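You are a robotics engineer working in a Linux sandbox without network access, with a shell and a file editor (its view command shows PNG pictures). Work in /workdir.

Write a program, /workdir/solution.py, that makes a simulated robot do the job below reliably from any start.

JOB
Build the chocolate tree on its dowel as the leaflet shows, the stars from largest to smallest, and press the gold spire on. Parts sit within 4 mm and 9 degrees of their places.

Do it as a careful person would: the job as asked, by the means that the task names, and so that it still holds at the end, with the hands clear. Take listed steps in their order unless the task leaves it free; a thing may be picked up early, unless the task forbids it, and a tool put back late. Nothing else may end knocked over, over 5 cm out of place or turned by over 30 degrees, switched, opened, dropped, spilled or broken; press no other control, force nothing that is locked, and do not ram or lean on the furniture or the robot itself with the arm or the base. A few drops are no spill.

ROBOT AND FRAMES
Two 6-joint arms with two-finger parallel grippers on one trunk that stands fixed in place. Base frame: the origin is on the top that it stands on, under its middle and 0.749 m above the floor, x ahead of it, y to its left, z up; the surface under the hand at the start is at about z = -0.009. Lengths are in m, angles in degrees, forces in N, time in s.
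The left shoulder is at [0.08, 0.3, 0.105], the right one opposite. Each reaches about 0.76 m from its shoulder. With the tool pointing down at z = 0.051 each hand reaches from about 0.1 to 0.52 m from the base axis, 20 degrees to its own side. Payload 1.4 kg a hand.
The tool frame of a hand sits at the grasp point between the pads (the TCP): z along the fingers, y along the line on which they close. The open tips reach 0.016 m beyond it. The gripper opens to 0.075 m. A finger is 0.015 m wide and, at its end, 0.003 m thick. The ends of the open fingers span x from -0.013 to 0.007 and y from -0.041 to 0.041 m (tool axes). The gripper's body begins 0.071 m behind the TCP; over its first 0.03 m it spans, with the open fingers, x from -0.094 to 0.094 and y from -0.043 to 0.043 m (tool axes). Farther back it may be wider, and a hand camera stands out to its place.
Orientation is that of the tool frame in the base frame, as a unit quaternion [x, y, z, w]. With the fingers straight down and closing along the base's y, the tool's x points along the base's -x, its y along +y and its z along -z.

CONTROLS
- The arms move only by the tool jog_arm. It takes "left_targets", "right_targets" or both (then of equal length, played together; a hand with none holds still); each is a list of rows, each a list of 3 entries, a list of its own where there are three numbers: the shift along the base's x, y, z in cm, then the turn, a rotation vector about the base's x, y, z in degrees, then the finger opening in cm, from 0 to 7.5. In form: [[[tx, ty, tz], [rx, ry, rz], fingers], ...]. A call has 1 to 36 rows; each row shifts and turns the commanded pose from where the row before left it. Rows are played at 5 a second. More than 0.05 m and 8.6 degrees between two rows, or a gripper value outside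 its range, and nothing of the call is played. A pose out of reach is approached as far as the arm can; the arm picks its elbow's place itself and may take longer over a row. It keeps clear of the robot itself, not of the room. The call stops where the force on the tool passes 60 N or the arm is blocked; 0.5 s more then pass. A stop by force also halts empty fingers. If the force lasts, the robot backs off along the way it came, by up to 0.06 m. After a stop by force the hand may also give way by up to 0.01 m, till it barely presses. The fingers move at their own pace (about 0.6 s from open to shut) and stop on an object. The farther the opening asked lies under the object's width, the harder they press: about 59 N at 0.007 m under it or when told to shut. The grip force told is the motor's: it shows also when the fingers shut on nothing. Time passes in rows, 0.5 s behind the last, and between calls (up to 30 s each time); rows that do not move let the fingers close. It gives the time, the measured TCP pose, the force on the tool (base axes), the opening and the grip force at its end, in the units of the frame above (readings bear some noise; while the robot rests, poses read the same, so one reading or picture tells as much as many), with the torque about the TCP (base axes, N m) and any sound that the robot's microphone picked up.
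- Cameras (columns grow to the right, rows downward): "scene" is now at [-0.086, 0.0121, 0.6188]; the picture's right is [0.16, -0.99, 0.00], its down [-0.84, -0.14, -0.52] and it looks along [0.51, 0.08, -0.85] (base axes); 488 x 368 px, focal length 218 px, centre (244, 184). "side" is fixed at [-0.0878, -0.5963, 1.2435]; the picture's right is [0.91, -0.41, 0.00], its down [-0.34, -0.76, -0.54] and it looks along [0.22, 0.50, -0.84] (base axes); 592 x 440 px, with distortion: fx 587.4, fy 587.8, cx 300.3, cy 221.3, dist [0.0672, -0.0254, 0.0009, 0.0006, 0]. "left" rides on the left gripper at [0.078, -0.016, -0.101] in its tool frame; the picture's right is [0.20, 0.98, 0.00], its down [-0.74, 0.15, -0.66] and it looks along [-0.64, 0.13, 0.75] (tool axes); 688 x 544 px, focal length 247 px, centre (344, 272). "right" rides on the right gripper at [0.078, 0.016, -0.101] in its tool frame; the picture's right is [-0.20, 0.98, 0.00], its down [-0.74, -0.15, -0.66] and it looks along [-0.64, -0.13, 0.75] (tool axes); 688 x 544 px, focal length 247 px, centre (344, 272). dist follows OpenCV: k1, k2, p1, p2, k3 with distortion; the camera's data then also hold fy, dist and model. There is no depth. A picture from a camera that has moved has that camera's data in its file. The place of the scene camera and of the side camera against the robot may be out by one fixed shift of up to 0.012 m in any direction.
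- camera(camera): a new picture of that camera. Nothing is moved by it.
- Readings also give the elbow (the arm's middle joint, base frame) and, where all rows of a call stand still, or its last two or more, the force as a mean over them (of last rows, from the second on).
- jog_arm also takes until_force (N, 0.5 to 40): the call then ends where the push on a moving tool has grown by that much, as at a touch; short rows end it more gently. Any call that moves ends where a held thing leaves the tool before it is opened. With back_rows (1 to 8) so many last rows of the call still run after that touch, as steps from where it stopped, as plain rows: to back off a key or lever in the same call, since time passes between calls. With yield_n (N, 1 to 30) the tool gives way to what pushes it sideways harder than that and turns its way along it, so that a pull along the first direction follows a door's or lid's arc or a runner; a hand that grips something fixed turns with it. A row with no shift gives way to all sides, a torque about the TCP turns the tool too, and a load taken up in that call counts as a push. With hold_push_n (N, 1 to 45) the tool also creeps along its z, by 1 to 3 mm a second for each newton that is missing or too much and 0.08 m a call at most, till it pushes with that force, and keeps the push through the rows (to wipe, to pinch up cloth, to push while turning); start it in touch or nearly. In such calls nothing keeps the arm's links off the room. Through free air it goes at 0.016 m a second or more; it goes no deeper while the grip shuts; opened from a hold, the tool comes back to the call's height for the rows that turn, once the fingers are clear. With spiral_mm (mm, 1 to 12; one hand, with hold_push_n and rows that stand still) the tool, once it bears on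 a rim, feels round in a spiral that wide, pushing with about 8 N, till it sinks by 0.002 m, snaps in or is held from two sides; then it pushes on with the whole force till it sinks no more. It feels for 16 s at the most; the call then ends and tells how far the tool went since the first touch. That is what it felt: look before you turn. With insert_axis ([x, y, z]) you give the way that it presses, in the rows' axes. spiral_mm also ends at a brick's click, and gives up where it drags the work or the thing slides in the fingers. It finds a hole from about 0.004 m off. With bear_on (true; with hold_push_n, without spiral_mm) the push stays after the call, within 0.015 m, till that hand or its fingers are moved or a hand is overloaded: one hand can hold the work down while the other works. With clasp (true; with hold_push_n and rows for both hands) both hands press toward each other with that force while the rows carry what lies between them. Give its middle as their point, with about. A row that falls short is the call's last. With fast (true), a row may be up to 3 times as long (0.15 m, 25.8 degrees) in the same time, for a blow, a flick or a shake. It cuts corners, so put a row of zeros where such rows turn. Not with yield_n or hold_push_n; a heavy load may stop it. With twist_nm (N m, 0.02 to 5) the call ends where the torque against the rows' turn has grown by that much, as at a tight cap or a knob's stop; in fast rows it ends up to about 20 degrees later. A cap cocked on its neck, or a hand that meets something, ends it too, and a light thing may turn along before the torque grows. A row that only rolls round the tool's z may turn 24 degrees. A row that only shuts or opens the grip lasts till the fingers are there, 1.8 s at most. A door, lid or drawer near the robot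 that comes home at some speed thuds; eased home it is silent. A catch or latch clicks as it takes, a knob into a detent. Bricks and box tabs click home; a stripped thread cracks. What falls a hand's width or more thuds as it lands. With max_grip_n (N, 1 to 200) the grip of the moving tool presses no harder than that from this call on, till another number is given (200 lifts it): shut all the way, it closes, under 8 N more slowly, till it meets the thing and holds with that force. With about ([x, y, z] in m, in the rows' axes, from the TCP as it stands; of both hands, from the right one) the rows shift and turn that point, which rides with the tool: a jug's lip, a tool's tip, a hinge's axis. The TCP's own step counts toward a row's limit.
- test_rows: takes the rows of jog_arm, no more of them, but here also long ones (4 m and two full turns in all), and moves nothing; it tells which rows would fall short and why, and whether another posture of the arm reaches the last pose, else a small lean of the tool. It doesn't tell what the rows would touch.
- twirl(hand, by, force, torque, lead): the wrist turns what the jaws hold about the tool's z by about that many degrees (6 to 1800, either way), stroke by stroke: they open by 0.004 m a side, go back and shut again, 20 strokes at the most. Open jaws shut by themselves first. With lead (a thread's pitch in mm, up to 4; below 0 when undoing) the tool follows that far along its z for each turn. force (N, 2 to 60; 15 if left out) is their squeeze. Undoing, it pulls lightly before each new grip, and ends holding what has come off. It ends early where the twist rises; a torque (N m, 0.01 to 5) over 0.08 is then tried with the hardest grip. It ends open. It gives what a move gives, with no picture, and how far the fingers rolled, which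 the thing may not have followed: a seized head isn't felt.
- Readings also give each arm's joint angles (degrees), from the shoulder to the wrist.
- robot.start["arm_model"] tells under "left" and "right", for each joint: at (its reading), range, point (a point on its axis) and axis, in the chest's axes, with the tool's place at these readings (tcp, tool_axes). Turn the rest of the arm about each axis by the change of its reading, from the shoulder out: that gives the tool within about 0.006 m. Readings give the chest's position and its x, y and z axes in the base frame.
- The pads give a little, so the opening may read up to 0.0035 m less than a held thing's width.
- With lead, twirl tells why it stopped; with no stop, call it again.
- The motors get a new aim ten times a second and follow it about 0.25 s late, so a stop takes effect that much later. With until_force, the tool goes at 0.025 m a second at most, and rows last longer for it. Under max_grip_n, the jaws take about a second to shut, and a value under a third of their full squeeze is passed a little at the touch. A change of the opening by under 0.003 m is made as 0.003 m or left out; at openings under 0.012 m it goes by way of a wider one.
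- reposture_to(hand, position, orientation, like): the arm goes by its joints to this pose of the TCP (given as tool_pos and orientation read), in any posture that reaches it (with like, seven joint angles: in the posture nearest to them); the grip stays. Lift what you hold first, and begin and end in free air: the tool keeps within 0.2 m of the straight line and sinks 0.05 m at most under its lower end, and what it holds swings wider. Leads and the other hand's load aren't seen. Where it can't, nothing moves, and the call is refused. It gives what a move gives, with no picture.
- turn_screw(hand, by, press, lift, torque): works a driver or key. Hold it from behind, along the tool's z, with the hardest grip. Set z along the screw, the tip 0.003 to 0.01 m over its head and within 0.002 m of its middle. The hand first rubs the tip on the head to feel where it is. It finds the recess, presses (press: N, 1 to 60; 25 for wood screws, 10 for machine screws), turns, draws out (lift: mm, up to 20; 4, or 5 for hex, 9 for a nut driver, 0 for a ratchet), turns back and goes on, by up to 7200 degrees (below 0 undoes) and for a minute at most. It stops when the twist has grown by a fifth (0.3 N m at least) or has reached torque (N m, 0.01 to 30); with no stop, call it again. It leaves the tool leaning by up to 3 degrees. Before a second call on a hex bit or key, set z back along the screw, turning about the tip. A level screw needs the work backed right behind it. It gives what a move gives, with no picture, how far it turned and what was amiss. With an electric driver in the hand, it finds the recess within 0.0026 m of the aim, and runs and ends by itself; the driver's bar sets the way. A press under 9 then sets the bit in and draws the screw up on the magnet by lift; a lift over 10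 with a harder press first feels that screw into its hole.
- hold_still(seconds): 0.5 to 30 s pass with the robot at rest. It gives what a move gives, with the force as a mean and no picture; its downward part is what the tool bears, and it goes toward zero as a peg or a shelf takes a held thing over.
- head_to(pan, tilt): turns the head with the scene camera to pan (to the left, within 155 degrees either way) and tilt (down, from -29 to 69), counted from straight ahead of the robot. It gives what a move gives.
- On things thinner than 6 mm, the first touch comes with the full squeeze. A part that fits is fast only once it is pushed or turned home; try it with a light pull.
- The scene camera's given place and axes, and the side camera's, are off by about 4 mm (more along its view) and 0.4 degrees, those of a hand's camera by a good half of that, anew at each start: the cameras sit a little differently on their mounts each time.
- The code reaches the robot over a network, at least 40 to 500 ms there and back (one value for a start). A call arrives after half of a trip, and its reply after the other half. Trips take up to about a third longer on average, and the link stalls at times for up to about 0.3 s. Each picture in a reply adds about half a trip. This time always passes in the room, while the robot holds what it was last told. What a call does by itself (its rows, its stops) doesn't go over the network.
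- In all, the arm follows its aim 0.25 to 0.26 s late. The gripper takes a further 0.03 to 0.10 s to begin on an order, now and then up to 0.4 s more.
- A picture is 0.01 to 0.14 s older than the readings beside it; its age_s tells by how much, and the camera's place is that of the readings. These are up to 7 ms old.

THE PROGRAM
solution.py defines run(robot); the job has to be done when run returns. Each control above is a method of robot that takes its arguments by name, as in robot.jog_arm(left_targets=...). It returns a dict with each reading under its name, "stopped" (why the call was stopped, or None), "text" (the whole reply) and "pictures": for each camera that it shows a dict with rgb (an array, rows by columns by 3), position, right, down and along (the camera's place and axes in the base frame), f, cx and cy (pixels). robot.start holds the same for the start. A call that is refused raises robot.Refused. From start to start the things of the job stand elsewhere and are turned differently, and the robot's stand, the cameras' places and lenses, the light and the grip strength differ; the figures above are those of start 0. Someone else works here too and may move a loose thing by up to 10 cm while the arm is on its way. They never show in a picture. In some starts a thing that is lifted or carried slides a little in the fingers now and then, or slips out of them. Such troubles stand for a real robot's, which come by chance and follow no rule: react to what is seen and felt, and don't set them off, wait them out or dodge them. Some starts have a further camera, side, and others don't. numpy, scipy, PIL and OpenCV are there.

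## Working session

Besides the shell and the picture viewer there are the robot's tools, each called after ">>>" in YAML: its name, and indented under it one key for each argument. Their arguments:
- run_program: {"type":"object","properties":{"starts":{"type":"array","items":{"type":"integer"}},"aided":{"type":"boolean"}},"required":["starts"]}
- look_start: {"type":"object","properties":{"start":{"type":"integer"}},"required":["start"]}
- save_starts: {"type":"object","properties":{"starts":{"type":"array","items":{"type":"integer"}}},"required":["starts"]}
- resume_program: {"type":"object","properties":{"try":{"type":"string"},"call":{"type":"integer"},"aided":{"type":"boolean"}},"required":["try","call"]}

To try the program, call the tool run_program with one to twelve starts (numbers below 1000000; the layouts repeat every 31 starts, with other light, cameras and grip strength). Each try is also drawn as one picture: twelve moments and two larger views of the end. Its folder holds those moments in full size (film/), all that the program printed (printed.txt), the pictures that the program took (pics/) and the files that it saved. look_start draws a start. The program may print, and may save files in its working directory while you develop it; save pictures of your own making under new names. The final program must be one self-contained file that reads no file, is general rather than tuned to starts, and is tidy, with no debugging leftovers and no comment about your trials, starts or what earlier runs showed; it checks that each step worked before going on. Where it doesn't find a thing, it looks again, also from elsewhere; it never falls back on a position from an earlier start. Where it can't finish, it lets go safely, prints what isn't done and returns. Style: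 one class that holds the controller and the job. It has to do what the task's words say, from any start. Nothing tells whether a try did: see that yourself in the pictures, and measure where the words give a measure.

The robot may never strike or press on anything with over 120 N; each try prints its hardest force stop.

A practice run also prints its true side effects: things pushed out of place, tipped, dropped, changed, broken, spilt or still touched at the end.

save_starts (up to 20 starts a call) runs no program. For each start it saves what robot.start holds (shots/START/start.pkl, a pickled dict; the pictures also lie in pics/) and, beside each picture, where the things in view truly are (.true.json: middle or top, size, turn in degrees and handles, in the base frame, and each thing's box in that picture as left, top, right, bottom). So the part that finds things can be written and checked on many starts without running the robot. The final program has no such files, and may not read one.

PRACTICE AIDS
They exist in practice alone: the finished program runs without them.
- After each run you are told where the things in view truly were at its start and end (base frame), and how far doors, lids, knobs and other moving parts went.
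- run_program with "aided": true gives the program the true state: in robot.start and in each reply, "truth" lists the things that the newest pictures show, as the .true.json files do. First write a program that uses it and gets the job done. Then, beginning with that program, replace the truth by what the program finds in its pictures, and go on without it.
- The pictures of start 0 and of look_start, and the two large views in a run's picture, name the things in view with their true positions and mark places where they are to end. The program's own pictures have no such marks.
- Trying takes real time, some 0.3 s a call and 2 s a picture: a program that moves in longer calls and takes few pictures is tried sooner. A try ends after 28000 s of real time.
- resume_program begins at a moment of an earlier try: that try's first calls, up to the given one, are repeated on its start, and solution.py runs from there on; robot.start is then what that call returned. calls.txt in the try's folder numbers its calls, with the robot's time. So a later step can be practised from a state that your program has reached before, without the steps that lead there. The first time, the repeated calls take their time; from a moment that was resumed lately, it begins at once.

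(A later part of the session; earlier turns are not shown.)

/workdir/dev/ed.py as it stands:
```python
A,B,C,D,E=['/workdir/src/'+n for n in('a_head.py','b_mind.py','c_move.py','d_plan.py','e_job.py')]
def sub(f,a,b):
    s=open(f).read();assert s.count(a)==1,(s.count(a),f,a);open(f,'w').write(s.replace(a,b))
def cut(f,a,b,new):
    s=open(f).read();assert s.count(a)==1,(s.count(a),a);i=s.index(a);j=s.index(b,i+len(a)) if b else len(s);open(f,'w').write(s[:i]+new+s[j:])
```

```bash
cd /workdir && cat dev/mk.sh && cat dev/e16.py && awk 'length>120' src/*.py; wc -l src/*.py solution.py
```

```text
#!/bin/sh
cd /workdir; cat src/*.py > solution.py; [ "$1" = final ] || cat dev/tail.py >> solution.py; python -m py_compile solution.py && wc -l solution.py
from ed import *
cut(E,'''    def check_load(self, arm):''','''    def well_held''','''    def check_load(self, arm, mate=None):
        """Looks at the part in the fingers; a star that no camera sees there has drooped."""
        seen = any(id(arm.load) in self.look(viewer).fits for viewer in (arm, mate) if viewer)
        if not seen and arm.load.name in STARS:
            arm.load.misses += 2

''')
sub(E,'''        self.loosen(part, CREEP)
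        self.check_load(arm)
''','''        self.loosen(part, CREEP)
        self.check_load(arm, mate)
''')
sub(E,'''        self.travel(arm, descent[0])
        self.confirm_tree(planned, arm)
''','''        self.travel(arm, descent[0])
        self.confirm_tree(planned, arm)
        if self.well_held(star):
            return self.set_on(arm, goal)
''')
   688 src/a_head.py
   436 src/b_mind.py
   346 src/c_move.py
   202 src/d_plan.py
   466 src/e_job.py
  2240 solution.py
  4378 total
```

>>> run_program:
  starts: [285,227,283,289,290,291,292,293,294,295,296,297]

```text
start 285: the program ran to its end; ended at 1261 s after 1036 calls; force stops 0; side effects: none; picture: runs/078_start285/film.png
truly, at the start (base frame, m): marble tree foot middle [0.363, -0.026, 0.103], turned -80.0 degrees; chocolate trunk middle [0.211, 0.078, 0.013], turned -56.0 degrees; chocolate star middle [0.574, -0.191, 0.006], turned -9.0 degrees; white chocolate ring middle [0.134, -0.041, 0.007], turned -7.0 degrees; chocolate star middle [0.307, 0.197, 0.006], turned -90.0 degrees; white chocolate ring middle [0.184, 0.166, 0.007], turned 103.0 degrees; chocolate star middle [0.289, 0.357, 0.006], turned 39.0 degrees; white chocolate ring middle [0.239, -0.241, 0.007], turned 33.0 degrees; chocolate star middle [0.397, -0.178, 0.006], turned -157.0 degrees; white chocolate ring middle [0.472, -0.33, 0.007], turned -97.0 degrees; chocolate star middle [0.413, 0.3, 0.006], turned -82.0 degrees; white chocolate ring middle [0.568, 0.023, 0.007], turned -143.0 degrees; chocolate star middle [0.279, -0.432, 0.006], turned 162.0 degrees; gold spire middle [0.478, 0.026, 0.013], turned -72.0 degrees; chocolate tree leaflet middle [0.563, 0.322, 0.132], turned -85.0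 degrees
truly, at the end (base frame, m): marble tree foot middle [0.365, -0.025, 0.103], turned -80.0 degrees; chocolate trunk middle [0.365, -0.025, 0.037], turned -106.0 degrees; chocolate star middle [0.364, -0.025, 0.056], turned 7.0 degrees; white chocolate ring middle [0.365, -0.026, 0.094], turned 19.0 degrees; chocolate star middle [0.364, -0.025, 0.082], turned -82.0 degrees; white chocolate ring middle [0.364, -0.025, 0.146], turned 68.0 degrees; chocolate star middle [0.364, -0.025, 0.107], turned -52.0 degrees; white chocolate ring middle [0.364, -0.025, 0.12], turned 58.0 degrees; chocolate star middle [0.364, -0.025, 0.133], turned -82.0 degrees; white chocolate ring middle [0.364, -0.025, 0.172], turned -42.0 degrees; chocolate star middle [0.364, -0.025, 0.159], turned -112.0 degrees; white chocolate ring middle [0.365, -0.025, 0.069], turned -155.0 degrees; chocolate star middle [0.364, -0.025, 0.185], turned -141.0 degrees; gold spire middle [0.365, -0.025, 0.226], turned -128.0 degrees; chocolate tree leaflet middle [0.563, 0.322, 0.132], turned -85.0 degrees
stack 13 snapped True calls 1036 pics 186 clock 1260.8 cpu 83

start 227: the program ran to its end; ended at 1408 s after 1073 calls; force stops 0; side effects: none; picture: runs/078_start227/film.png
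truly, at the start (base frame, m): marble tree foot middle [0.331, -0.218, 0.094], turned -97.0 degrees; chocolate trunk middle [0.42, 0.149, 0.004], turned -50.0 degrees; chocolate star middle [0.229, -0.629, -0.003], turned 15.0 degrees; white chocolate ring middle [0.144, -0.009, -0.002], turned 158.0 degrees; chocolate star middle [0.136, -0.125, -0.003], turned 146.0 degrees; white chocolate ring middle [0.35, -0.348, -0.002], turned 3.0 degrees; chocolate star middle [0.279, 0.145, -0.003], turned -87.0 degrees; white chocolate ring middle [0.274, -0.442, -0.002], turned -172.0 degrees; chocolate star middle [0.366, -0.431, -0.003], turned -18.0 degrees; white chocolate ring middle [0.484, -0.263, -0.002], turned -126.0 degrees; chocolate star middle [0.378, -0.061, -0.003], turned -152.0 degrees; white chocolate ring middle [0.531, 0.077, -0.002], turned 1.0 degrees; chocolate star middle [0.116, -0.436, -0.003], turned -90.0 degrees; gold spire middle [0.564, -0.343, 0.005], turned 105.0 degrees; chocolate tree leaflet middle [0.678, 0.019, 0.124], turned -96.0 degrees
truly, at the end (base frame, m): marble tree foot middle [0.324, -0.22, 0.094], turned -96.0 degrees; chocolate trunk middle [0.324, -0.22, 0.028], turned -98.0 degrees; chocolate star middle [0.325, -0.22, 0.047], turned 136.0 degrees; white chocolate ring middle [0.324, -0.22, 0.138], turned 94.0 degrees; chocolate star middle [0.325, -0.22, 0.073], turned 48.0 degrees; white chocolate ring middle [0.325, -0.22, 0.06], turned 3.0 degrees; chocolate star middle [0.324, -0.22, 0.099], turned -162.0 degrees; white chocolate ring middle [0.325, -0.22, 0.112], turned -121.0 degrees; chocolate star middle [0.325, -0.22, 0.125], turned 48.0 degrees; white chocolate ring middle [0.324, -0.22, 0.086],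 turned -136.0 degrees; chocolate star middle [0.324, -0.22, 0.151], turned -102.0 degrees; white chocolate ring middle [0.324, -0.22, 0.164], turned -8.0 degrees; chocolate star middle [0.324, -0.22, 0.177], turned 48.0 degrees; gold spire middle [0.324, -0.22, 0.218], turned 111.0 degrees
Trouble: the star 1 drooped in the fingers.
Trouble: the star 2 drooped in the fingers.
stack 13 snapped True calls 1073 pics 183 clock 1408.3 cpu 95

start 283: the program ran to its end; ended at 1382 s after 1111 calls; force stops 0; side effects: none; picture: runs/078_start283/film.png
truly, at the start (base frame, m): marble tree foot middle [0.315, -0.068, 0.099], turned 97.0 degrees; chocolate trunk middle [0.459, -0.16, 0.009], turned 59.0 degrees; chocolate star middle [0.271, -0.459, 0.002], turned 85.0 degrees; white chocolate ring middle [0.255, -0.195, 0.003], turned -89.0 degrees; chocolate star middle [0.216, 0.125, 0.002], turned -11.0 degrees; white chocolate ring middle [0.19, 0.007, 0.003], turned -112.0 degrees; chocolate star middle [0.296, 0.314, 0.002], turned 85.0 degrees; white chocolate ring middle [0.126, -0.423, 0.003], turned -148.0 degrees; chocolate star middle [0.437, -0.26, 0.002], turned -32.0 degrees; white chocolate ring middle [0.313, -0.341, 0.003], turned 72.0 degrees; chocolate star middle [0.403, 0.201, 0.002], turned -50.0 degrees; white chocolate ring middle [0.394, 0.113, 0.003], turned 24.0 degrees; chocolate star middle [0.051, -0.162, 0.002], turned 38.0 degrees; gold spire middle [0.159, -0.144, 0.01], turned -177.0 degrees; chocolate tree leaflet middle [0.597, 0.132, 0.129], turned -96.0 degrees
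truly, at the end (base frame, m): marble tree foot middle [0.318, -0.068, 0.099], turned 97.0 degrees; chocolate trunk middle [0.319, -0.068, 0.033], turned 79.0 degrees; chocolate star middle [0.318, -0.068, 0.052], turned -165.0 degrees; white chocolate ring middle [0.318, -0.068, 0.065], turned -94.0 degrees; chocolate star middle [0.318, -0.068, 0.078], turned -75.0 degrees; white chocolate ring middle [0.318, -0.068, 0.091], turned -101.0 degrees; chocolate star middle [0.318, -0.069, 0.104], turned 76.0 degrees; white chocolate ring middle [0.318, -0.069, 0.169], turned 38.0 degrees; chocolate star middle [0.318, -0.068, 0.13], turned -15.0 degrees; white chocolate ring middle [0.318, -0.068, 0.143], turned 126.0 degrees; chocolate star middle [0.318, -0.068, 0.156], turned -104.0 degrees; white chocolate ring middle [0.318, -0.069, 0.117], turned 43.0 degrees; chocolate star middle [0.318, -0.068, 0.182], turned 104.0 degrees; gold spire middle [0.318, -0.068, 0.223], turned -140.0 degrees; chocolate tree leaflet middle [0.597, 0.132, 0.129], turned -96.0 degrees
Trouble: the star 1 drooped in the fingers.
Trouble: the star 1 drooped in the fingers.
Trouble: the ring didn't go onto the dowel.
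stack 13 snapped True calls 1111 pics 186 clock 1381.5 cpu 86

start 289: the program ran to its end; ended at 1261 s after 1025 calls; force stops 0; side effects: none; picture: runs/078_start289/film.png
truly, at the start (base frame, m): marble tree foot middle [0.331, -0.218, 0.094], turned -97.0 degrees; chocolate trunk middle [0.42, 0.149, 0.004], turned -50.0 degrees; chocolate star middle [0.229, -0.629, -0.003], turned 15.0 degrees; white chocolate ring middle [0.144, -0.009, -0.002], turned 158.0 degrees; chocolate star middle [0.136, -0.125, -0.003], turned 146.0 degrees; white chocolate ring middle [0.35, -0.348, -0.002], turned 3.0 degrees; chocolate star middle [0.279, 0.145, -0.003], turned -87.0 degrees; white chocolate ring middle [0.274, -0.442, -0.002], turned -172.0 degrees; chocolate star middle [0.366, -0.431, -0.003], turned -18.0 degrees; white chocolate ring middle [0.484, -0.263, -0.002], turned -126.0 degrees; chocolate star middle [0.378, -0.061, -0.003], turned -152.0 degrees; white chocolate ring middle [0.531, 0.077, -0.002], turned 1.0 degrees; chocolate star middle [0.116, -0.436, -0.003], turned -90.0 degrees; gold spire middle [0.564, -0.342, 0.005], turned 105.0 degrees; chocolate tree leaflet middle [0.678, 0.019, 0.124], turned -96.0 degrees
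truly, at the end (base frame, m): marble tree foot middle [0.285, -0.144, 0.094], turned -97.0 degrees; chocolate trunk middle [0.285, -0.144, 0.028], turned -75.0 degrees; chocolate star middle [0.285, -0.144, 0.047], turned 151.0 degrees; white chocolate ring middle [0.285, -0.144, 0.06], turned 179.0 degrees; chocolate star middle [0.285, -0.144, 0.073], turned -179.0 degrees; white chocolate ring middle [0.284, -0.144, 0.086], turned 48.0 degrees; chocolate star middle [0.285, -0.144, 0.099], turned -88.0 degrees; white chocolate ring middle [0.285, -0.143, 0.138], turned -87.0 degrees; chocolate star middle [0.285, -0.144, 0.125], turned 62.0 degrees; white chocolate ring middle [0.285, -0.144, 0.112], turned -103.0 degrees; chocolate star middle [0.285, -0.145, 0.151], turned -148.0 degrees; white chocolate ring middle [0.285, -0.144, 0.164], turned 1.0 degrees; chocolate star middle [0.285, -0.144, 0.177], turned 62.0 degrees; gold spire middle [0.285, -0.144, 0.218], turned 100.0 degrees
stack 13 snapped True calls 1025 pics 185 clock 1261.0 cpu 90

start 290: the program ran to its end; ended at 1395 s after 1001 calls; force stops 0; side effects: none; picture: runs/078_start290/film.png
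truly, at the start (base frame, m): marble tree foot middle [0.196, -0.053, 0.097], turned -94.0 degrees; chocolate trunk middle [0.464, -0.071, 0.006], turned 145.0 degrees; chocolate star middle [0.49, -0.409, -0.001], turned 5.0 degrees; white chocolate ring middle [0.276, 0.082, 0.0], turned -10.0 degrees; chocolate star middle [0.405, 0.129, -0.001], turned 27.0 degrees; white chocolate ring middle [0.293, -0.418, 0.0], turned -89.0 degrees; chocolate star middle [0.385, 0.372, -0.001], turned 3.0 degrees; white chocolate ring middle [0.505, -0.139, 0.0], turned -69.0 degrees; chocolate star middle [0.214, -0.291, -0.001], turned -101.0 degrees; white chocolate ring middle [0.327, -0.278, 0.0], turned 29.0 degrees; chocolate star middle [0.504, 0.308, -0.001], turned 130.0 degrees; white chocolate ring middle [0.166, 0.161, 0.0], turned 33.0 degrees; chocolate star middle [0.097, -0.453, -0.001], turned -135.0 degrees; gold spire middle [0.336, -0.118, 0.007], turned 97.0 degrees; chocolate tree leaflet middle [0.66, 0.16, 0.126], turned -95.0 degrees
truly, at the end (base frame, m): marble tree foot middle [0.196, -0.053, 0.097], turned -94.0 degrees; chocolate trunk middle [0.197, -0.052, 0.03], turned 103.0 degrees; chocolate star middle [0.196, -0.052, 0.049], turned 70.0 degrees; white chocolate ring middle [0.196, -0.052, 0.062], turned -2.0 degrees; chocolate star middle [0.196, -0.052, 0.075], turned -20.0 degrees; white chocolate ring middle [0.196, -0.053, 0.166], turned 15.0 degrees; chocolate star middle [0.196, -0.053, 0.101], turned -110.0 degrees; white chocolate ring middle [0.196, -0.053, 0.14], turned -8.0 degrees; chocolate star middle [0.196, -0.053, 0.127], turned 40.0 degrees; white chocolate ring middle [0.196, -0.053, 0.114], turned 89.0 degrees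; chocolate star middle [0.196, -0.053, 0.153], turned 70.0 degrees; white chocolate ring middle [0.196, -0.053, 0.088], turned -42.0 degrees; chocolate star middle [0.196, -0.053, 0.179], turned 100.0 degrees; gold spire middle [0.196, -0.053, 0.22], turned 120.0 degrees
Trouble: the star 3 slipped out of the fingers.
Trouble: the star 5 drooped in the fingers.
Trouble: the left arm has no clear way.
Trouble: the left arm has no clear way.
stack 13 snapped True calls 1001 pics 181 clock 1395.0 cpu 90

start 291: the program ran to its end; ended at 1135 s after 931 calls; force stops 0; side effects: none; picture: runs/078_start291/film.png
truly, at the start (base frame, m): marble tree foot middle [0.179, 0.026, 0.094], turned -60.0 degrees; chocolate trunk middle [0.474, 0.228, 0.003], turned -118.0 degrees; chocolate star middle [0.654, -0.097, -0.004], turned 71.0 degrees; white chocolate ring middle [0.284, 0.34, -0.003], turned -93.0 degrees; chocolate star middle [0.354, 0.171, -0.004], turned -139.0 degrees; white chocolate ring middle [0.311, -0.279, -0.003], turned 124.0 degrees; chocolate star middle [0.252, 0.423, -0.004], turned 18.0 degrees; white chocolate ring middle [0.203, -0.117, -0.003], turned -177.0 degrees; chocolate star middle [0.378, -0.181, -0.004], turned -161.0 degrees; white chocolate ring middle [0.397, 0.024, -0.003], turned -169.0 degrees; chocolate star middle [0.395, 0.351, -0.004], turned 86.0 degrees; white chocolate ring middle [0.477, 0.299, -0.003], turned -71.0 degrees; chocolate star middle [0.385, -0.045, -0.004], turned 98.0 degrees; gold spire middle [0.515, 0.034, 0.004], turned 118.0 degrees; chocolate tree leaflet middle [0.617, 0.365, 0.123], turned -85.0 degrees
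truly, at the end (base frame, m): marble tree foot middle [0.179, 0.026, 0.094], turned -60.0 degrees; chocolate trunk middle [0.18, 0.025, 0.027], turned -172.0 degrees; chocolate star middle [0.179, 0.026, 0.046], turned 100.0 degrees; white chocolate ring middle [0.179, 0.026, 0.111], turned 137.0 degrees; chocolate star middle [0.179, 0.026, 0.072], turned -170.0 degrees; chocolate star middle [0.179, 0.026, 0.098], turned -140.0 degrees; white chocolate ring middle [0.179, 0.026, 0.059], turned 160.0 degrees; chocolate star middle [0.179, 0.025, 0.124], turned -170.0 degrees; white chocolate ring middle [0.179, 0.025, 0.085], turned 167.0 degrees; chocolate star middle [0.179, 0.026, 0.15], turned 40.0 degrees; white chocolate ring middle [0.179, 0.026, 0.163], turned -156.0 degrees; chocolate star middle [0.179, 0.026, 0.176], turned 71.0 degrees; gold spire middle [0.179, 0.026, 0.217], turned 129.0 degrees; chocolate tree leaflet middle [0.617, 0.365, 0.123], turned -85.0 degrees
Trouble: the ring isn't where it was.
stack 13 snapped True calls 931 pics 180 clock 1135.3 cpu 86

start 292: the program ran to its end; ended at 1129 s after 995 calls; force stops 0; side effects: none; picture: runs/078_start292/film.png
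truly, at the start (base frame, m): marble tree foot middle [0.241, -0.069, 0.097], turned 78.0 degrees; chocolate trunk middle [0.497, 0.083, 0.007], turned -71.0 degrees; chocolate star middle [0.472, -0.451, 0.0], turned 24.0 degrees; white chocolate ring middle [0.279, 0.063, 0.001], turned -168.0 degrees; chocolate star middle [0.403, 0.223, 0.0], turned 171.0 degrees; white chocolate ring middle [0.247, -0.351, 0.001], turned -2.0 degrees; chocolate star middle [0.184, 0.22, 0.0], turned 97.0 degrees; white chocolate ring middle [0.332, -0.225, 0.001], turned -7.0 degrees; chocolate star middle [0.478, -0.058, 0.0], turned -11.0 degrees; white chocolate ring middle [0.424, -0.31, 0.001], turned 7.0 degrees; chocolate star middle [0.404, 0.351, 0.0], turned -21.0 degrees; white chocolate ring middle [0.41, 0.034, 0.001], turned 51.0 degrees; chocolate star middle [0.477, -0.154, 0.0], turned 73.0 degrees; gold spire middle [0.361, 0.113, 0.007], turned -143.0 degrees; chocolate tree leaflet middle [0.657, 0.238, 0.126], turned -92.0 degrees
truly, at the end (base frame, m): marble tree foot middle [0.241, -0.068, 0.097], turned 78.0 degrees; chocolate trunk middle [0.24, -0.068, 0.031], turned -50.0 degrees; chocolate star middle [0.24, -0.068, 0.05], turned 60.0 degrees; white chocolate ring middle [0.241, -0.068, 0.063], turned 148.0 degrees; chocolate star middle [0.241, -0.069, 0.076], turned 149.0 degrees; white chocolate ring middle [0.241, -0.069, 0.14], turned 107.0 degrees; chocolate star middle [0.24, -0.069, 0.101], turned 60.0 degrees; white chocolate ring middle [0.241, -0.068, 0.088], turned 23.0 degrees; chocolate star middle [0.24, -0.069, 0.127], turned -31.0 degrees; white chocolate ring middle [0.24, -0.068, 0.166], turned 57.0 degrees; chocolate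 star middle [0.24, -0.068, 0.153], turned -121.0 degrees; white chocolate ring middle [0.241, -0.068, 0.114], turned 21.0 degrees; chocolate star middle [0.24, -0.068, 0.179], turned 89.0 degrees; gold spire middle [0.241, -0.068, 0.22], turned 123.0 degrees
Trouble: the ring didn't go onto the dowel.
stack 13 snapped True calls 995 pics 176 clock 1128.6 cpu 82

start 293: the program ran to its end; ended at 1115 s after 920 calls; force stops 0; side effects: none; picture: runs/078_start293/film.png
truly, at the start (base frame, m): marble tree foot middle [0.351, 0.029, 0.098], turned -93.0 degrees; chocolate trunk middle [0.216, -0.013, 0.008], turned -41.0 degrees; chocolate star middle [0.39, -0.208, 0.001], turned -76.0 degrees; white chocolate ring middle [0.096, 0.089, 0.002], turned 121.0 degrees; chocolate star middle [0.284, 0.233, 0.001], turned 107.0 degrees; white chocolate ring middle [0.212, 0.067, 0.002], turned -11.0 degrees; chocolate star middle [0.265, 0.431, 0.001], turned 73.0 degrees; white chocolate ring middle [0.472, -0.32, 0.002], turned -124.0 degrees; chocolate star middle [0.546, -0.094, 0.001], turned 162.0 degrees; white chocolate ring middle [0.386, -0.318, 0.002], turned 1.0 degrees; chocolate star middle [0.408, 0.298, 0.001], turned 127.0 degrees; white chocolate ring middle [0.604, 0.052, 0.002], turned 152.0 degrees; chocolate star middle [0.365, -0.428, 0.001], turned -21.0 degrees; gold spire middle [0.193, -0.165, 0.009], turned 4.0 degrees; chocolate tree leaflet middle [0.611, 0.328, 0.128], turned -87.0 degrees
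truly, at the end (base frame, m): marble tree foot middle [0.352, 0.03, 0.098], turned -93.0 degrees; chocolate trunk middle [0.352, 0.03, 0.032], turned -6.0 degrees; chocolate star middle [0.351, 0.03, 0.051], turned -40.0 degrees; white chocolate ring middle [0.352, 0.03, 0.116], turned 50.0 degrees; chocolate star middle [0.351, 0.03, 0.077], turned 50.0 degrees; white chocolate ring middle [0.351, 0.03, 0.064], turned -23.0 degrees; chocolate star middle [0.351, 0.03, 0.103], turned -100.0 degrees; white chocolate ring middle [0.352, 0.03, 0.168], turned -58.0 degrees; chocolate star middle [0.351, 0.029, 0.129], turned 170.0 degrees; white chocolate ring middle [0.352, 0.029, 0.142], turned 66.0 degrees; chocolate star middle [0.351, 0.03, 0.155], turned 80.0 degrees; white chocolate ring middle [0.351, 0.029, 0.09], turned 172.0 degrees; chocolate star middle [0.351, 0.029, 0.181], turned 51.0 degrees; gold spire middle [0.352, 0.03, 0.222], turned 132.0 degrees; chocolate tree leaflet middle [0.611, 0.328, 0.128], turned -87.0 degrees
stack 13 snapped True calls 920 pics 176 clock 1115.0 cpu 69

start 294: the program ran to its end; ended at 2035 s after 1305 calls; force stops 0; side effects: none; picture: runs/078_start294/film.png
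truly, at the start (base frame, m): marble tree foot middle [0.15, 0.038, 0.1], turned 77.0 degrees; chocolate trunk middle [0.446, 0.308, 0.01], turned 98.0 degrees; chocolate star middle [0.52, -0.363, 0.003], turned -75.0 degrees; white chocolate ring middle [0.385, 0.145, 0.004], turned 114.0 degrees; chocolate star middle [0.518, -0.122, 0.003], turned -48.0 degrees; white chocolate ring middle [0.259, -0.264, 0.004], turned 51.0 degrees; chocolate star middle [0.342, 0.39, 0.003], turned 128.0 degrees; white chocolate ring middle [0.33, 0.016, 0.004], turned 11.0 degrees; chocolate star middle [0.342, -0.08, 0.003], turned 140.0 degrees; white chocolate ring middle [0.199, -0.177, 0.004], turned 158.0 degrees; chocolate star middle [0.502, 0.421, 0.003], turned 123.0 degrees; white chocolate ring middle [0.119, 0.167, 0.004], turned -18.0 degrees; chocolate star middle [0.139, -0.41, 0.003], turned 91.0 degrees; gold spire middle [0.216, -0.347, 0.011], turned -176.0 degrees; chocolate tree leaflet middle [0.657, 0.232, 0.13], turned -97.0 degrees
truly, at the end (base frame, m): marble tree foot middle [0.149, 0.034, 0.1], turned 77.0 degrees; chocolate trunk middle [0.149, 0.034, 0.034], turned -11.0 degrees; chocolate star middle [0.149, 0.034, 0.053], turned -11.0 degrees; white chocolate ring middle [0.149, 0.034, 0.143], turned 149.0 degrees; chocolate star middle [0.149, 0.034, 0.079], turned -41.0 degrees; white chocolate ring middle [0.149, 0.034, 0.169], turned 40.0 degrees; chocolate star middle [0.149, 0.035, 0.105], turned 49.0 degrees; white chocolate ring middle [0.149, 0.034, 0.092], turned 3.0 degrees; chocolate star middle [0.149, 0.035, 0.13], turned 138.0 degrees; white chocolate ring middle [0.149, 0.034, 0.118], turned 132.0 degrees; chocolate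 star middle [0.149, 0.034, 0.156], turned 48.0 degrees; white chocolate ring middle [0.149, 0.034, 0.066], turned 109.0 degrees; chocolate star middle [0.149, 0.034, 0.182], turned 78.0 degrees; gold spire middle [0.149, 0.034, 0.224], turned -95.0 degrees
Trouble: the ring isn't where it was.
stack 13 snapped True calls 1305 pics 187 clock 2034.8 cpu 94

start 295: the program ran to its end; ended at 1169 s after 902 calls; force stops 0; side effects: none; picture: runs/078_start295/film.png
truly, at the start (base frame, m): marble tree foot middle [0.346, 0.091, 0.1], turned -81.0 degrees; chocolate trunk middle [0.224, 0.153, 0.01], turned 87.0 degrees; chocolate star middle [0.621, -0.132, 0.003], turned -111.0 degrees; white chocolate ring middle [0.265, 0.224, 0.004], turned 87.0 degrees; chocolate star middle [0.296, 0.379, 0.003], turned 35.0 degrees; white chocolate ring middle [0.448, -0.082, 0.004], turned 107.0 degrees; chocolate star middle [0.445, 0.291, 0.003], turned 94.0 degrees; white chocolate ring middle [0.296, -0.194, 0.004], turned 142.0 degrees; chocolate star middle [0.559, 0.034, 0.003], turned -51.0 degrees; white chocolate ring middle [0.365, -0.243, 0.004], turned 132.0 degrees; chocolate star middle [0.495, 0.422, 0.003], turned 114.0 degrees; white chocolate ring middle [0.373, -0.058, 0.004], turned -124.0 degrees; chocolate star middle [0.197, 0.057, 0.003], turned -111.0 degrees; gold spire middle [0.41, -0.148, 0.01], turned 120.0 degrees; chocolate tree leaflet middle [0.653, 0.313, 0.129], turned -93.0 degrees
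truly, at the end (base frame, m): marble tree foot middle [0.346, 0.091, 0.1], turned -81.0 degrees; chocolate trunk middle [0.346, 0.091, 0.033], turned 91.0 degrees; chocolate star middle [0.345, 0.091, 0.052], turned -100.0 degrees; white chocolate ring middle [0.345, 0.092, 0.091], turned 62.0 degrees; chocolate star middle [0.346, 0.091, 0.078], turned -70.0 degrees; white chocolate ring middle [0.345, 0.091, 0.117], turned 83.0 degrees; chocolate star middle [0.345, 0.091, 0.104], turned 80.0 degrees; white chocolate ring middle [0.345, 0.092, 0.143], turned 177.0 degrees; chocolate star middle [0.346, 0.092, 0.13], turned -10.0 degrees; white chocolate ring middle [0.345, 0.091, 0.169], turned 153.0 degrees; chocolate star middle [0.345, 0.091, 0.156], turned 80.0 degrees; white chocolate ring middle [0.345, 0.091, 0.065], turned -109.0 degrees; chocolate star middle [0.345, 0.091, 0.182], turned -70.0 degrees; gold spire middle [0.346, 0.091, 0.223], turned -130.0 degrees; chocolate tree leaflet middle [0.653, 0.313, 0.129], turned -93.0 degrees
stack 13 snapped True calls 902 pics 166 clock 1169.1 cpu 75

start 296: the program ran to its end; ended at 1111 s after 926 calls; force stops 0; side effects: none; picture: runs/078_start296/film.png
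truly, at the start (base frame, m): marble tree foot middle [0.371, -0.056, 0.095], turned 14.0 degrees; chocolate trunk middle [0.204, -0.024, 0.005], turned -147.0 degrees; chocolate star middle [0.555, -0.185, -0.002], turned 103.0 degrees; white chocolate ring middle [0.503, 0.221, -0.001], turned -175.0 degrees; chocolate star middle [0.314, 0.129, -0.002], turned -72.0 degrees; white chocolate ring middle [0.447, -0.28, -0.001], turned 166.0 degrees; chocolate star middle [0.252, 0.278, -0.002], turned 158.0 degrees; white chocolate ring middle [0.238, -0.283, -0.001], turned 100.0 degrees; chocolate star middle [0.575, -0.378, -0.002], turned -92.0 degrees; white chocolate ring middle [0.453, -0.218, -0.001], turned -166.0 degrees; chocolate star middle [0.428, 0.329, -0.002], turned -1.0 degrees; white chocolate ring middle [0.435, 0.115, -0.001], turned -122.0 degrees; chocolate star middle [0.183, -0.419, -0.002], turned -28.0 degrees; gold spire middle [0.517, -0.484, 0.005], turned -150.0 degrees; chocolate tree leaflet middle [0.64, 0.242, 0.124], turned -88.0 degrees
truly, at the end (base frame, m): marble tree foot middle [0.371, -0.056, 0.095], turned 14.0 degrees; chocolate trunk middle [0.371, -0.056, 0.029], turned -136.0 degrees; chocolate star middle [0.371, -0.056, 0.048], turned 130.0 degrees; white chocolate ring middle [0.371, -0.055, 0.164], turned 138.0 degrees; chocolate star middle [0.371, -0.056, 0.073], turned -80.0 degrees; white chocolate ring middle [0.371, -0.056, 0.112], turned -155.0 degrees; chocolate star middle [0.371, -0.056, 0.099], turned 131.0 degrees; white chocolate ring middle [0.371, -0.055, 0.138], turned 124.0 degrees; chocolate star middle [0.371, -0.055, 0.125], turned -79.0 degrees; chocolate star middle [0.371, -0.056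, 0.151], turned -50.0 degrees; white chocolate ring middle [0.371, -0.055, 0.06], turned -117.0 degrees; chocolate star middle [0.371, -0.056, 0.177], turned 100.0 degrees; gold spire middle [0.371, -0.056, 0.218], turned -142.0 degrees
stack 13 snapped True calls 926 pics 176 clock 1110.6 cpu 75

start 297: the program ran to its end; ended at 1136 s after 1009 calls; force stops 0; side effects: none; picture: runs/078_start297/film.png
truly, at the start (base frame, m): marble tree foot middle [0.351, 0.098, 0.099], turned -97.0 degrees; chocolate trunk middle [0.19, 0.039, 0.008], turned 79.0 degrees; chocolate star middle [0.405, -0.234, 0.001], turned 95.0 degrees; white chocolate ring middle [0.364, 0.522, 0.002], turned -156.0 degrees; chocolate star middle [0.371, 0.259, 0.001], turned 101.0 degrees; white chocolate ring middle [0.269, 0.251, 0.002], turned 4.0 degrees; chocolate star middle [0.221, 0.397, 0.001], turned -14.0 degrees; white chocolate ring middle [0.163, -0.163, 0.002], turned 49.0 degrees; chocolate star middle [0.336, -0.061, 0.001], turned -2.0 degrees; white chocolate ring middle [0.518, -0.253, 0.002], turned 92.0 degrees; chocolate star middle [0.462, 0.444, 0.001], turned -66.0 degrees; white chocolate ring middle [0.497, 0.109, 0.002], turned -110.0 degrees; chocolate star middle [0.272, -0.192, 0.001], turned 52.0 degrees; gold spire middle [0.587, 0.011, 0.009], turned -139.0 degrees; chocolate tree leaflet middle [0.686, 0.328, 0.128], turned -91.0 degrees
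truly, at the end (base frame, m): marble tree foot middle [0.351, 0.101, 0.099], turned -97.0 degrees; chocolate trunk middle [0.351, 0.101, 0.032], turned 53.0 degrees; chocolate star middle [0.35, 0.101, 0.051], turned 141.0 degrees; white chocolate ring middle [0.351, 0.101, 0.168], turned 129.0 degrees; chocolate star middle [0.35, 0.1, 0.077], turned 51.0 degrees; white chocolate ring middle [0.351, 0.101, 0.09], turned -8.0 degrees; chocolate star middle [0.35, 0.101, 0.103], turned -99.0 degrees; white chocolate ring middle [0.351, 0.1, 0.116], turned 94.0 degrees; chocolate star middle [0.35, 0.101, 0.129], turned -9.0 degrees; white chocolate ring middle [0.351, 0.101, 0.142], turned 144.0 degrees; chocolate star middle [0.35, 0.101, 0.155], turned -99.0 degrees; white chocolate ring middle [0.351, 0.101, 0.064], turned -140.0 degrees; chocolate star middle [0.35, 0.101, 0.181], turned 51.0 degrees; gold spire middle [0.351, 0.101, 0.222], turned -120.0 degrees
stack 13 snapped True calls 1009 pics 172 clock 1136.4 cpu 83
```

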